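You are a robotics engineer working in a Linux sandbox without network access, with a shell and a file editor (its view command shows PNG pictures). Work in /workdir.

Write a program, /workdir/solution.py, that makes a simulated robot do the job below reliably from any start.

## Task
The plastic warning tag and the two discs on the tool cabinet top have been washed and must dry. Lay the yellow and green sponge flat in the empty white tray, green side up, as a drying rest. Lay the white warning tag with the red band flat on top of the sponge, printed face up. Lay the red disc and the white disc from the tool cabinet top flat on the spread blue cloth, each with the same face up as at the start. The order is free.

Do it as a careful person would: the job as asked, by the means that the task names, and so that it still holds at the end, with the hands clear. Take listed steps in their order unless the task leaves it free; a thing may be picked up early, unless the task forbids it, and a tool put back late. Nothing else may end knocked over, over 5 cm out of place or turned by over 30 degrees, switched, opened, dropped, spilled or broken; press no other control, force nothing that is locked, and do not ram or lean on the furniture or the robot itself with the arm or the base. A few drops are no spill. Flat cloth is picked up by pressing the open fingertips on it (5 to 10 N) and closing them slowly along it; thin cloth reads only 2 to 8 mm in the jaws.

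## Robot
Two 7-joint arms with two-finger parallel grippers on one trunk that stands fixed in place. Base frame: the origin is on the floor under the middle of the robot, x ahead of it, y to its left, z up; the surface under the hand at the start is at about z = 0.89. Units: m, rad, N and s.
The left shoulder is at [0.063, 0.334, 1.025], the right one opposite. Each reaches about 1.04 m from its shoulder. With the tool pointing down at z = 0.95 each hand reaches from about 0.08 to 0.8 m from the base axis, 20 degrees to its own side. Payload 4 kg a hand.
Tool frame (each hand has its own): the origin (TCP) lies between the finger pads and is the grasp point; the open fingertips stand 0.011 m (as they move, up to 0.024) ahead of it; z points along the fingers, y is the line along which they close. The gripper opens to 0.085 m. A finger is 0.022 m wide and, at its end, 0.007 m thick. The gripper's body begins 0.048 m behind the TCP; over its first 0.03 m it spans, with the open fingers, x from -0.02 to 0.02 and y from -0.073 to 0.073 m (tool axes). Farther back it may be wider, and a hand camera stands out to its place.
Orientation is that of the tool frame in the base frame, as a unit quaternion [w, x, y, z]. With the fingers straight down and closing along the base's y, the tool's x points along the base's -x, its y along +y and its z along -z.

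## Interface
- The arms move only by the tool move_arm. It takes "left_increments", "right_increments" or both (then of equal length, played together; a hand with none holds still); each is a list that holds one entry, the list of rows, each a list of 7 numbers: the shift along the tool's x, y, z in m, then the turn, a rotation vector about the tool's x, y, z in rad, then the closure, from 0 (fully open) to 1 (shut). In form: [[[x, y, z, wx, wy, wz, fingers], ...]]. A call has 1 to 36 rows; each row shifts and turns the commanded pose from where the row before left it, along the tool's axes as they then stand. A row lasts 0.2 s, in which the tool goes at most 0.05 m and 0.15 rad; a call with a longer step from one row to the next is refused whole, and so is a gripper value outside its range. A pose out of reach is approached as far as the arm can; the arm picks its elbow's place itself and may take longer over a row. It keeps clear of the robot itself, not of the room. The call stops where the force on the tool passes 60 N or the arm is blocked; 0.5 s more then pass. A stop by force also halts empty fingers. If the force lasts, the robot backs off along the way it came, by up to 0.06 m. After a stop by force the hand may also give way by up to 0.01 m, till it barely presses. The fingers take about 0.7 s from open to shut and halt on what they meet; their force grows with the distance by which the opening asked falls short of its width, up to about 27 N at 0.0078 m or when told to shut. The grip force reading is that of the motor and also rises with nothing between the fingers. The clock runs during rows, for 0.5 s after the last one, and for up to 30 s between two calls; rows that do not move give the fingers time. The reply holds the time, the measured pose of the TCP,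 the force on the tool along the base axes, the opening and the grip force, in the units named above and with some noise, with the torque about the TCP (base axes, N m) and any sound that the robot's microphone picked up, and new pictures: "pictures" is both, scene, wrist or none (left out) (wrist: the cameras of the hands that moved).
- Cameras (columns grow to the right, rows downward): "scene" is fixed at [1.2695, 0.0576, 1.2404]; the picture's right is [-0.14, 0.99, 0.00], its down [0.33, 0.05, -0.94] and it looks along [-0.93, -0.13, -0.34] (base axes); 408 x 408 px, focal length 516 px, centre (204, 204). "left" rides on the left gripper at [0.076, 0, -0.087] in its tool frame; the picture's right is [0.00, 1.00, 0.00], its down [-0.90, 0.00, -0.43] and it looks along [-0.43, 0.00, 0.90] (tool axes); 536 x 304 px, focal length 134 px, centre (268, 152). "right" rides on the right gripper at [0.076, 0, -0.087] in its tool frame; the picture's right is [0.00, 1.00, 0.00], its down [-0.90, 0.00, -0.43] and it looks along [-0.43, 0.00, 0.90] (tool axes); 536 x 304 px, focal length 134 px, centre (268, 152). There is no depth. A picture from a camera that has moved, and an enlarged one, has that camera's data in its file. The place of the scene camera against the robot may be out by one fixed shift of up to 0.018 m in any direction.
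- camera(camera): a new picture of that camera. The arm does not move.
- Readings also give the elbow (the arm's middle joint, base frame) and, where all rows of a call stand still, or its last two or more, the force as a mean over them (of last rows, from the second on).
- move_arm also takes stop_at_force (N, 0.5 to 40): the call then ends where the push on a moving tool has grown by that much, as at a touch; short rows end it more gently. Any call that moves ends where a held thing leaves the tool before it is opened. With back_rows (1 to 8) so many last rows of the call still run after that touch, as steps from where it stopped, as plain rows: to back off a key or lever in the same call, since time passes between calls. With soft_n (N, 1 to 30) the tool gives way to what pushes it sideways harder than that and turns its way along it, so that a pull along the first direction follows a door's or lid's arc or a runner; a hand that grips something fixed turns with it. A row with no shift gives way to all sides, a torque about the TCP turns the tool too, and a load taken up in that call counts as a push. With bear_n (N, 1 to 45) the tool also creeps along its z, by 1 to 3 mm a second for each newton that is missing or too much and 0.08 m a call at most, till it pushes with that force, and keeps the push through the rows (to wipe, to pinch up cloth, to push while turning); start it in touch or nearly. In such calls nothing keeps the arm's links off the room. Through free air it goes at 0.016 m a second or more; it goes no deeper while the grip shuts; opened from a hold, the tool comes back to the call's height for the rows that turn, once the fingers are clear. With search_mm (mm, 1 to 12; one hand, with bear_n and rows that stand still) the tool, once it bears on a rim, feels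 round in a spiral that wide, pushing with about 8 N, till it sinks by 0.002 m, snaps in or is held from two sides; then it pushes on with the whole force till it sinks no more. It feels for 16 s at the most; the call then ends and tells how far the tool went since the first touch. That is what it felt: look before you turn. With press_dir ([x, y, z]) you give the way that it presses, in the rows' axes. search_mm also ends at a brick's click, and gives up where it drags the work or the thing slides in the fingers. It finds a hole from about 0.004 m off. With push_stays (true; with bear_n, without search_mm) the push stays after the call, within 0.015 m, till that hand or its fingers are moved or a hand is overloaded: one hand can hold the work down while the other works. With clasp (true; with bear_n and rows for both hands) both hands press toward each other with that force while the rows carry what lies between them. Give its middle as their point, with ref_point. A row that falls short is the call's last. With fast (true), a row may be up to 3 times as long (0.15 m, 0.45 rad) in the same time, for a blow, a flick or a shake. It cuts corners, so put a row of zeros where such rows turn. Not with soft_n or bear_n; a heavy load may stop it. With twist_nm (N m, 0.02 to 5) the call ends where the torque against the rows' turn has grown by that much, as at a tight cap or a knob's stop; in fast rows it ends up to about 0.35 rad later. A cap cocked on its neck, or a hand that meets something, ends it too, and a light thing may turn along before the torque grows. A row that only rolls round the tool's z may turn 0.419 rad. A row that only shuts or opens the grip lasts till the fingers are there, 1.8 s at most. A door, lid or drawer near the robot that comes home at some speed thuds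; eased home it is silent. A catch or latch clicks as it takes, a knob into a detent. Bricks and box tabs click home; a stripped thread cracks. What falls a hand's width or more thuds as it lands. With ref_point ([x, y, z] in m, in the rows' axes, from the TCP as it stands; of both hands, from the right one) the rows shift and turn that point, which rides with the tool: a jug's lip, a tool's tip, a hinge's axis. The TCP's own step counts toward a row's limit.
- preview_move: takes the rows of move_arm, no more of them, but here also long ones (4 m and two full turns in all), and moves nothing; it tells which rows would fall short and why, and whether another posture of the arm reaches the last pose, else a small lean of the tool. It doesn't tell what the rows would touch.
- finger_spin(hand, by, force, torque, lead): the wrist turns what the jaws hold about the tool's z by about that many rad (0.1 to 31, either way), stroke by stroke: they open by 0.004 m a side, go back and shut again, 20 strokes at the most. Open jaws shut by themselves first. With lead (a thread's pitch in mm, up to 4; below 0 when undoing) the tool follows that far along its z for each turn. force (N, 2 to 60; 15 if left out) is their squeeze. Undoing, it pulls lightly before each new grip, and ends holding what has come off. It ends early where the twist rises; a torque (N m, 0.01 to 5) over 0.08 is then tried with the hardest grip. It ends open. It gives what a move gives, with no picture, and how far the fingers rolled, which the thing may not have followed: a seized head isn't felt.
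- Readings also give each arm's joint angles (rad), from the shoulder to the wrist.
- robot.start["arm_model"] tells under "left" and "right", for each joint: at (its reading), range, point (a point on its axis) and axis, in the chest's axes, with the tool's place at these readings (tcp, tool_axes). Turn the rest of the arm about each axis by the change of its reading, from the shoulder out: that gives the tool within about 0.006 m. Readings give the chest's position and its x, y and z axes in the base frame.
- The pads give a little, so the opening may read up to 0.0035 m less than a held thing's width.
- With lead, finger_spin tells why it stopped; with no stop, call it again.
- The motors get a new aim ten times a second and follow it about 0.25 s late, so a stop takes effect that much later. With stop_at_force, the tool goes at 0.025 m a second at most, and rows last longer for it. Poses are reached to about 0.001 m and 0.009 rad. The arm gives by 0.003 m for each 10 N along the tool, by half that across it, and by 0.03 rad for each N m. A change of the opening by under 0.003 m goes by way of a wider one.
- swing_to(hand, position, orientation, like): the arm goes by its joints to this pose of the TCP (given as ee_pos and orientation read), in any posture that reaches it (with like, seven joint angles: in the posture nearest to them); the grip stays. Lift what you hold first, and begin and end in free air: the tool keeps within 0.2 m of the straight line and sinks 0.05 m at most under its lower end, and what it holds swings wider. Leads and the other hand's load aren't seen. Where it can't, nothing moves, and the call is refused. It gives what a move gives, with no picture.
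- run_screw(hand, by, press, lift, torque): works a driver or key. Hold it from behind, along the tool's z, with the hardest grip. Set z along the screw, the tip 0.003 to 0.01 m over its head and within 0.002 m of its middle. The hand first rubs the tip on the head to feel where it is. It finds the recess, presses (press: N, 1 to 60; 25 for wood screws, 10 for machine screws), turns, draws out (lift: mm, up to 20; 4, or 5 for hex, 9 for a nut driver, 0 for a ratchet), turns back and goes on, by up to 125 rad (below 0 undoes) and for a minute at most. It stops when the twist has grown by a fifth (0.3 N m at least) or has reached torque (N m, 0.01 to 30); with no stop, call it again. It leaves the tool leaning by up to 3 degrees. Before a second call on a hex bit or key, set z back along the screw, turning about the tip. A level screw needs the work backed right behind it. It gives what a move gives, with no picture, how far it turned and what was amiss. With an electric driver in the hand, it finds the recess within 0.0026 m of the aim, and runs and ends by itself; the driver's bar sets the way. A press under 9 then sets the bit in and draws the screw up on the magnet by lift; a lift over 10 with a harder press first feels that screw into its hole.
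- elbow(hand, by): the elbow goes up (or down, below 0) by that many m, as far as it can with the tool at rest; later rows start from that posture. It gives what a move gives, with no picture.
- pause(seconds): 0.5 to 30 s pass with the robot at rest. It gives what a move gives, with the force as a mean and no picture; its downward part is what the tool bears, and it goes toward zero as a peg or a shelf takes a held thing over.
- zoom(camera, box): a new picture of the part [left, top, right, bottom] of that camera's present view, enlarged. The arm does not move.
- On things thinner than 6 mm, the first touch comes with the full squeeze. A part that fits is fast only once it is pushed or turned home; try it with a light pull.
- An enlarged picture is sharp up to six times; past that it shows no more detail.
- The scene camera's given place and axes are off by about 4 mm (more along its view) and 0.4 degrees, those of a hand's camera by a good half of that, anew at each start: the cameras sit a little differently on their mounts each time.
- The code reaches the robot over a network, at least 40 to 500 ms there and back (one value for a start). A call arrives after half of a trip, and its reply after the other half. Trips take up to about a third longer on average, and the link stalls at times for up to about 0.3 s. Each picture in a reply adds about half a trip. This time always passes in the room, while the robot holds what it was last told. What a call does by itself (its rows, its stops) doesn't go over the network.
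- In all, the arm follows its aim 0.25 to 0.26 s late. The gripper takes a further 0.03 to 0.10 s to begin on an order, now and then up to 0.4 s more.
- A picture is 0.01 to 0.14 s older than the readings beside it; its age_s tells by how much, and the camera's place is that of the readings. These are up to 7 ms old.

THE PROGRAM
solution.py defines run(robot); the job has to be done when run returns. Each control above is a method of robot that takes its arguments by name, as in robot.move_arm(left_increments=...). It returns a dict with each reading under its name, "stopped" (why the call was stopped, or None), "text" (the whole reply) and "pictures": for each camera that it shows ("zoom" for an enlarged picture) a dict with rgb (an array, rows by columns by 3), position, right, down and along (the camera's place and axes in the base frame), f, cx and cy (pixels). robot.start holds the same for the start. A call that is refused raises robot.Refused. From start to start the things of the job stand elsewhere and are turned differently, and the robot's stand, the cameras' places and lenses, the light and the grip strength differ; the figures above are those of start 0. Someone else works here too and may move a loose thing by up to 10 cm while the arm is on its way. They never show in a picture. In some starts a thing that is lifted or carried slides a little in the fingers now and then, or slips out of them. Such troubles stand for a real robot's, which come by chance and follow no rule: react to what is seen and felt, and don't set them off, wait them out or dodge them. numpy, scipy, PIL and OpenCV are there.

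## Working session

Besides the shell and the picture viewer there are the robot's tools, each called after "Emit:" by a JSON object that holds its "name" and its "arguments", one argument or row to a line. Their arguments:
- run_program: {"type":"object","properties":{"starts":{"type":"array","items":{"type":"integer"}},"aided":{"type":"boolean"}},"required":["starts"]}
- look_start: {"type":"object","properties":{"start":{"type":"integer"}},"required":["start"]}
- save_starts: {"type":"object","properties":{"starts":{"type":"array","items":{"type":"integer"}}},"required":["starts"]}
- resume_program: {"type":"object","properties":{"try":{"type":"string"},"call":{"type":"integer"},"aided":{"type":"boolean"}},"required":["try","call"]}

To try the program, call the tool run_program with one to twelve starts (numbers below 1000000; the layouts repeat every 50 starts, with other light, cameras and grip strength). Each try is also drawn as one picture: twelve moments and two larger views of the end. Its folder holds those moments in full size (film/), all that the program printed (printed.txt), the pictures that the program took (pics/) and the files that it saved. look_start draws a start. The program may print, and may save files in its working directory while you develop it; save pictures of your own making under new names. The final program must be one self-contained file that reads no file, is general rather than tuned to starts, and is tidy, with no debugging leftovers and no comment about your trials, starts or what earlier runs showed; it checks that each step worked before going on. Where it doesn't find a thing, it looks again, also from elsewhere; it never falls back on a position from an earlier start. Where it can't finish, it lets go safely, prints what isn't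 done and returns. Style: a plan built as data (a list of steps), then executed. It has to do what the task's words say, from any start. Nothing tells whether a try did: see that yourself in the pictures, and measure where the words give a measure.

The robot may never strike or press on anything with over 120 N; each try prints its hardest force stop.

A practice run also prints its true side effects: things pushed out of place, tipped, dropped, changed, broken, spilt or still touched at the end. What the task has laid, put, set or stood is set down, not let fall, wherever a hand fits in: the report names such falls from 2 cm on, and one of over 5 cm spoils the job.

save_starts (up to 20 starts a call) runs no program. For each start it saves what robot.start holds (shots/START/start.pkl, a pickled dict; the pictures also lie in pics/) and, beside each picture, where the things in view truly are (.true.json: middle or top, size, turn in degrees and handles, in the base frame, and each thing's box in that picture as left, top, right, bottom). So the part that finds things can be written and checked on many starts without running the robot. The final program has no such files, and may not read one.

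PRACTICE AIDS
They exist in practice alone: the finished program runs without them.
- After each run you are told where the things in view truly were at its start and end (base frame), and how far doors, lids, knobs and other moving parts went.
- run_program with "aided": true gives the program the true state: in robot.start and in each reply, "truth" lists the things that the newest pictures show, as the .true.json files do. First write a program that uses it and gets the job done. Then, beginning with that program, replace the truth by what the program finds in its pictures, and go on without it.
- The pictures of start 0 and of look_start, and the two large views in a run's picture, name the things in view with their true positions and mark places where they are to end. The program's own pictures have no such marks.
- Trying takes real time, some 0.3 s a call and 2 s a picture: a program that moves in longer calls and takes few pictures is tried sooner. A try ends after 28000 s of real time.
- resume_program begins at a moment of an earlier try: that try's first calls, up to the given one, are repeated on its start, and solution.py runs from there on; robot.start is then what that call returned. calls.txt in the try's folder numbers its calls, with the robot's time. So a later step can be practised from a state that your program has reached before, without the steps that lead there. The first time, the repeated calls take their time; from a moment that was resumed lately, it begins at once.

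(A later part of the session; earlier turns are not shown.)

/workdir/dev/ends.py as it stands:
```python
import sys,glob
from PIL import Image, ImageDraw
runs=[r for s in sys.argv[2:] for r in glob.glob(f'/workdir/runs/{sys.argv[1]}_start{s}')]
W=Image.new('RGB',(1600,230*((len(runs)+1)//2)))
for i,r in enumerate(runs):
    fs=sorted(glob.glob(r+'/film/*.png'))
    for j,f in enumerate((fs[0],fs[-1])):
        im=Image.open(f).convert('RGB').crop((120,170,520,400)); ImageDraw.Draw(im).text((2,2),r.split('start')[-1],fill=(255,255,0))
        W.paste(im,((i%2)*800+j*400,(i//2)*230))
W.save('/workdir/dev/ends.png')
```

```bash
cd /workdir && cmp solution.py dev/solution_047.py && echo same && python3 dev/ends.py 048 40 41 42 43 44 45 46 47 48 49 && ls -la dev/ends.png
```

```text
same
-rw-r--r-- 1 agent agent 2037444 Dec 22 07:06 dev/ends.png
```

View /workdir/dev/ends.png

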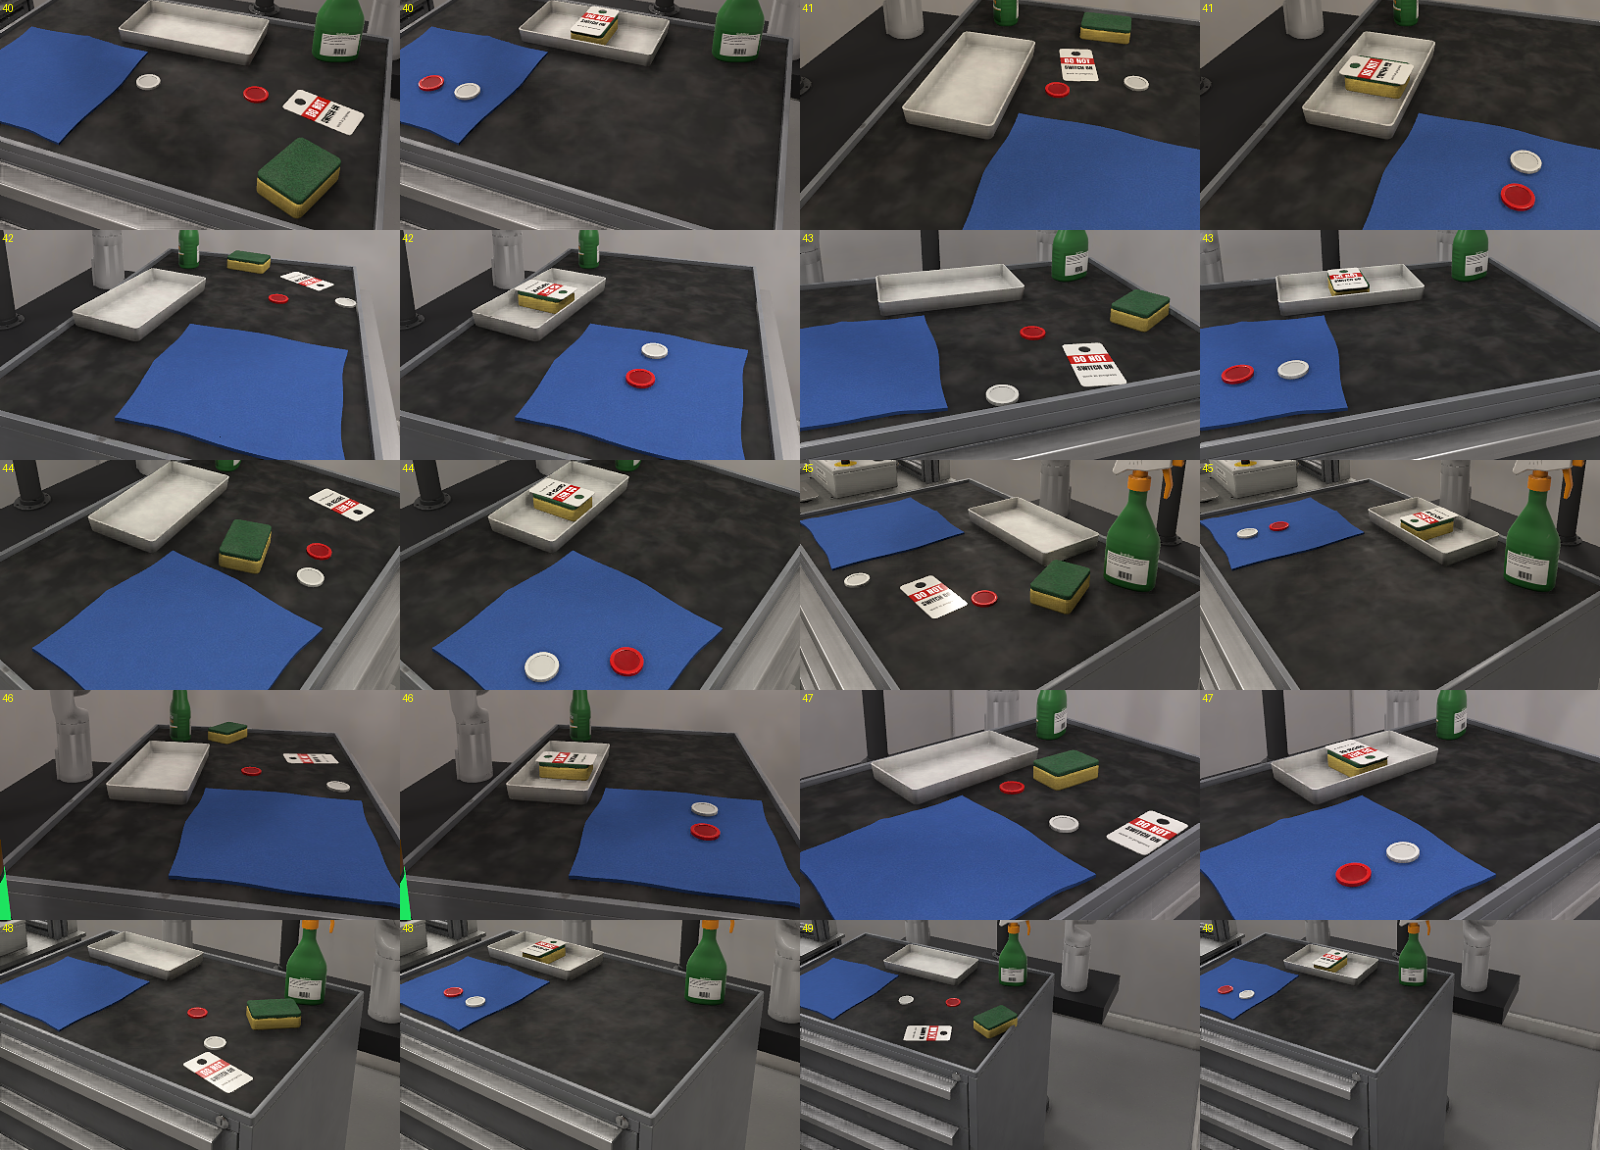

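```bash
cd /workdir && ls -d */ | head -20; ls -d tries/*048* runs/*048* 2>/dev/null | head -20; sed -n 1,30p dev/ends.py
```

```text
dev/
pics/
runs/
shots/
src/
start0/
runs/048_start40
runs/048_start41
runs/048_start42
runs/048_start43
runs/048_start44
runs/048_start45
runs/048_start46
runs/048_start47
runs/048_start48
runs/048_start49
import sys,glob
from PIL import Image, ImageDraw
runs=[r for s in sys.argv[2:] for r in glob.glob(f'/workdir/runs/{sys.argv[1]}_start{s}')]
W=Image.new('RGB',(1600,230*((len(runs)+1)//2)))
for i,r in enumerate(runs):
    fs=sorted(glob.glob(r+'/film/*.png'))
    for j,f in enumerate((fs[0],fs[-1])):
        im=Image.open(f).convert('RGB').crop((120,170,520,400)); ImageDraw.Draw(im).text((2,2),r.split('start')[-1],fill=(255,255,0))
        W.paste(im,((i%2)*800+j*400,(i//2)*230))
W.save('/workdir/dev/ends.png')
```

```bash
cd /workdir && grep -nE "open\(|pickle|truth|imwrite|\.save\(|TODO|debug" solution.py; python3 -m py_compile solution.py && echo compiles; wc -l solution.py
```

```text
compiles
1321 solution.py
```

```bash
cd /workdir && ls runs/048_start47; echo; cat runs/048_start47/printed.txt; echo; grep -n -i -B3 -A3 "left the" runs/048_start47/calls.txt | cut -c1-260; echo; for d in runs/047_start* runs/048_start*; do echo "== $d"; cat $d/printed.txt | cut -c1-200; done
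```

```text
calls.txt
film
film.png
pics
printed.txt
solution.py

setback: the right hand stopped in row 2 (right hand): the held thing left the tool; the commanded pose is now the measured one
done: the red disc flat on the cloth
done: the white disc flat on the cloth
done: the sponge flat in the tray, green side up
done: the tag flat on the sponge, printed face up


== runs/047_start7018
setback: the tag is not where it was
done: the red disc flat on the cloth
done: the white disc flat on the cloth
done: the sponge flat in the tray, green side up
done: the tag flat on the sponge, printed face up
== runs/047_start7019
done: the red disc flat on the cloth
done: the white disc flat on the cloth
done: the sponge flat in the tray, green side up
done: the tag flat on the sponge, printed face up
== runs/047_start7022
done: the red disc flat on the cloth
done: the white disc flat on the cloth
done: the sponge flat in the tray, green side up
done: the tag flat on the sponge, printed face up
== runs/047_start7023
setback: the right hand stopped in row 22 (right hand): the held thing left the tool; the commanded pose is now the measured one
done: the red disc flat on the cloth
done: the white disc flat on the cloth
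done: the sponge flat in the tray, green side up
done: the tag flat on the sponge, printed face up
== runs/047_start7024
setback: the right hand stopped in row 7 (right hand): the held thing left the tool; the commanded pose is now the measured one
setback: the left hand stopped in row 12 (left hand): the held thing left the tool; the commanded pose is now the measured one
done: the red disc flat on the cloth
done: the white disc flat on the cloth
done: the sponge flat in the tray, green side up
done: the tag flat on the sponge, printed face up
== runs/047_start7025
setback: the right hand stopped in row 20 (right hand): the held thing left the tool; the commanded pose is now the measured one
done: the red disc flat on the cloth
done: the white disc flat on the cloth
done: the sponge flat in the tray, green side up
done: the tag flat on the sponge, printed face up
== runs/047_start7026
setback: the left hand stopped in row 14 (left hand): the held thing left the tool; the commanded pose is now the measured one
done: the red disc flat on the cloth
done: the white disc flat on the cloth
done: the sponge flat in the tray, green side up
done: the tag flat on the sponge, printed face up
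== runs/047_start7028
done: the red disc flat on the cloth
done: the white disc flat on the cloth
done: the sponge flat in the tray, green side up
done: the tag flat on the sponge, printed face up
== runs/047_start7029
setback: the right hand stopped in row 8 (right hand): the held thing left the tool; the commanded pose is now the measured one
setback: the right hand stopped in row 6 (right hand): the held thing left the tool; the commanded pose is now the measured one
setback: the left hand stopped in row 14 (left hand): the held thing left the tool; the commanded pose is now the measured one
done: the red disc flat on the cloth
done: the white disc flat on the cloth
done: the sponge flat in the tray, green side up
done: the tag flat on the sponge, printed face up
== runs/047_start7032
done: the red disc flat on the cloth
done: the white disc flat on the cloth
done: the sponge flat in the tray, green side up
done: the tag flat on the sponge, printed face up
== runs/047_start7033
setback: the right hand stopped in row 7 (right hand): the held thing left the tool; the commanded pose is now the measured one
setback: the red disc was not lifted
setback: the right hand stopped in row 2 (right hand): the held thing left the tool; the commanded pose is now the measured one
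setback: the left hand stopped in row 6 (left hand): the held thing left the tool; the commanded pose is now the measured one
done: the red disc flat on the cloth
done: the white disc flat on the cloth
done: the sponge flat in the tray, green side up
done: the tag flat on the sponge, printed face up
== runs/047_start7035
done: the red disc flat on the cloth
done: the white disc flat on the cloth
done: the sponge flat in the tray, green side up
done: the tag flat on the sponge, printed face up
== runs/048_start40
done: the red disc flat on the cloth
done: the white disc flat on the cloth
done: the sponge flat in the tray, green side up
done: the tag flat on the sponge, printed face up
== runs/048_start41
done: the red disc flat on the cloth
done: the white disc flat on the cloth
done: the sponge flat in the tray, green side up
done: the tag flat on the sponge, printed face up
== runs/048_start42
done: the red disc flat on the cloth
done: the white disc flat on the cloth
done: the sponge flat in the tray, green side up
done: the tag flat on the sponge, printed face up
== runs/048_start43
done: the red disc flat on the cloth
done: the white disc flat on the cloth
done: the sponge flat in the tray, green side up
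done: the tag flat on the sponge, printed face up
== runs/048_start44
done: the red disc flat on the cloth
done: the white disc flat on the cloth
done: the sponge flat in the tray, green side up
done: the tag flat on the sponge, printed face up
== runs/048_start45
done: the red disc flat on the cloth
done: the white disc flat on the cloth
done: the sponge flat in the tray, green side up
done: the tag flat on the sponge, printed face up
== runs/048_start46
done: the red disc flat on the cloth
done: the white disc flat on the cloth
done: the sponge flat in the tray, green side up
done: the tag flat on the sponge, printed face up
== runs/048_start47
setback: the right hand stopped in row 2 (right hand): the held thing left the tool; the commanded pose is now the measured one
done: the red disc flat on the cloth
done: the white disc flat on the cloth
done: the sponge flat in the tray, green side up
done: the tag flat on the sponge, printed face up
== runs/048_start48
done: the red disc flat on the cloth
done: the white disc flat on the cloth
done: the sponge flat in the tray, green side up
done: the tag flat on the sponge, printed face up
== runs/048_start49
done: the red disc flat on the cloth
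done: the white disc flat on the cloth
done: the sponge flat in the tray, green side up
done: the tag flat on the sponge, printed face up
```

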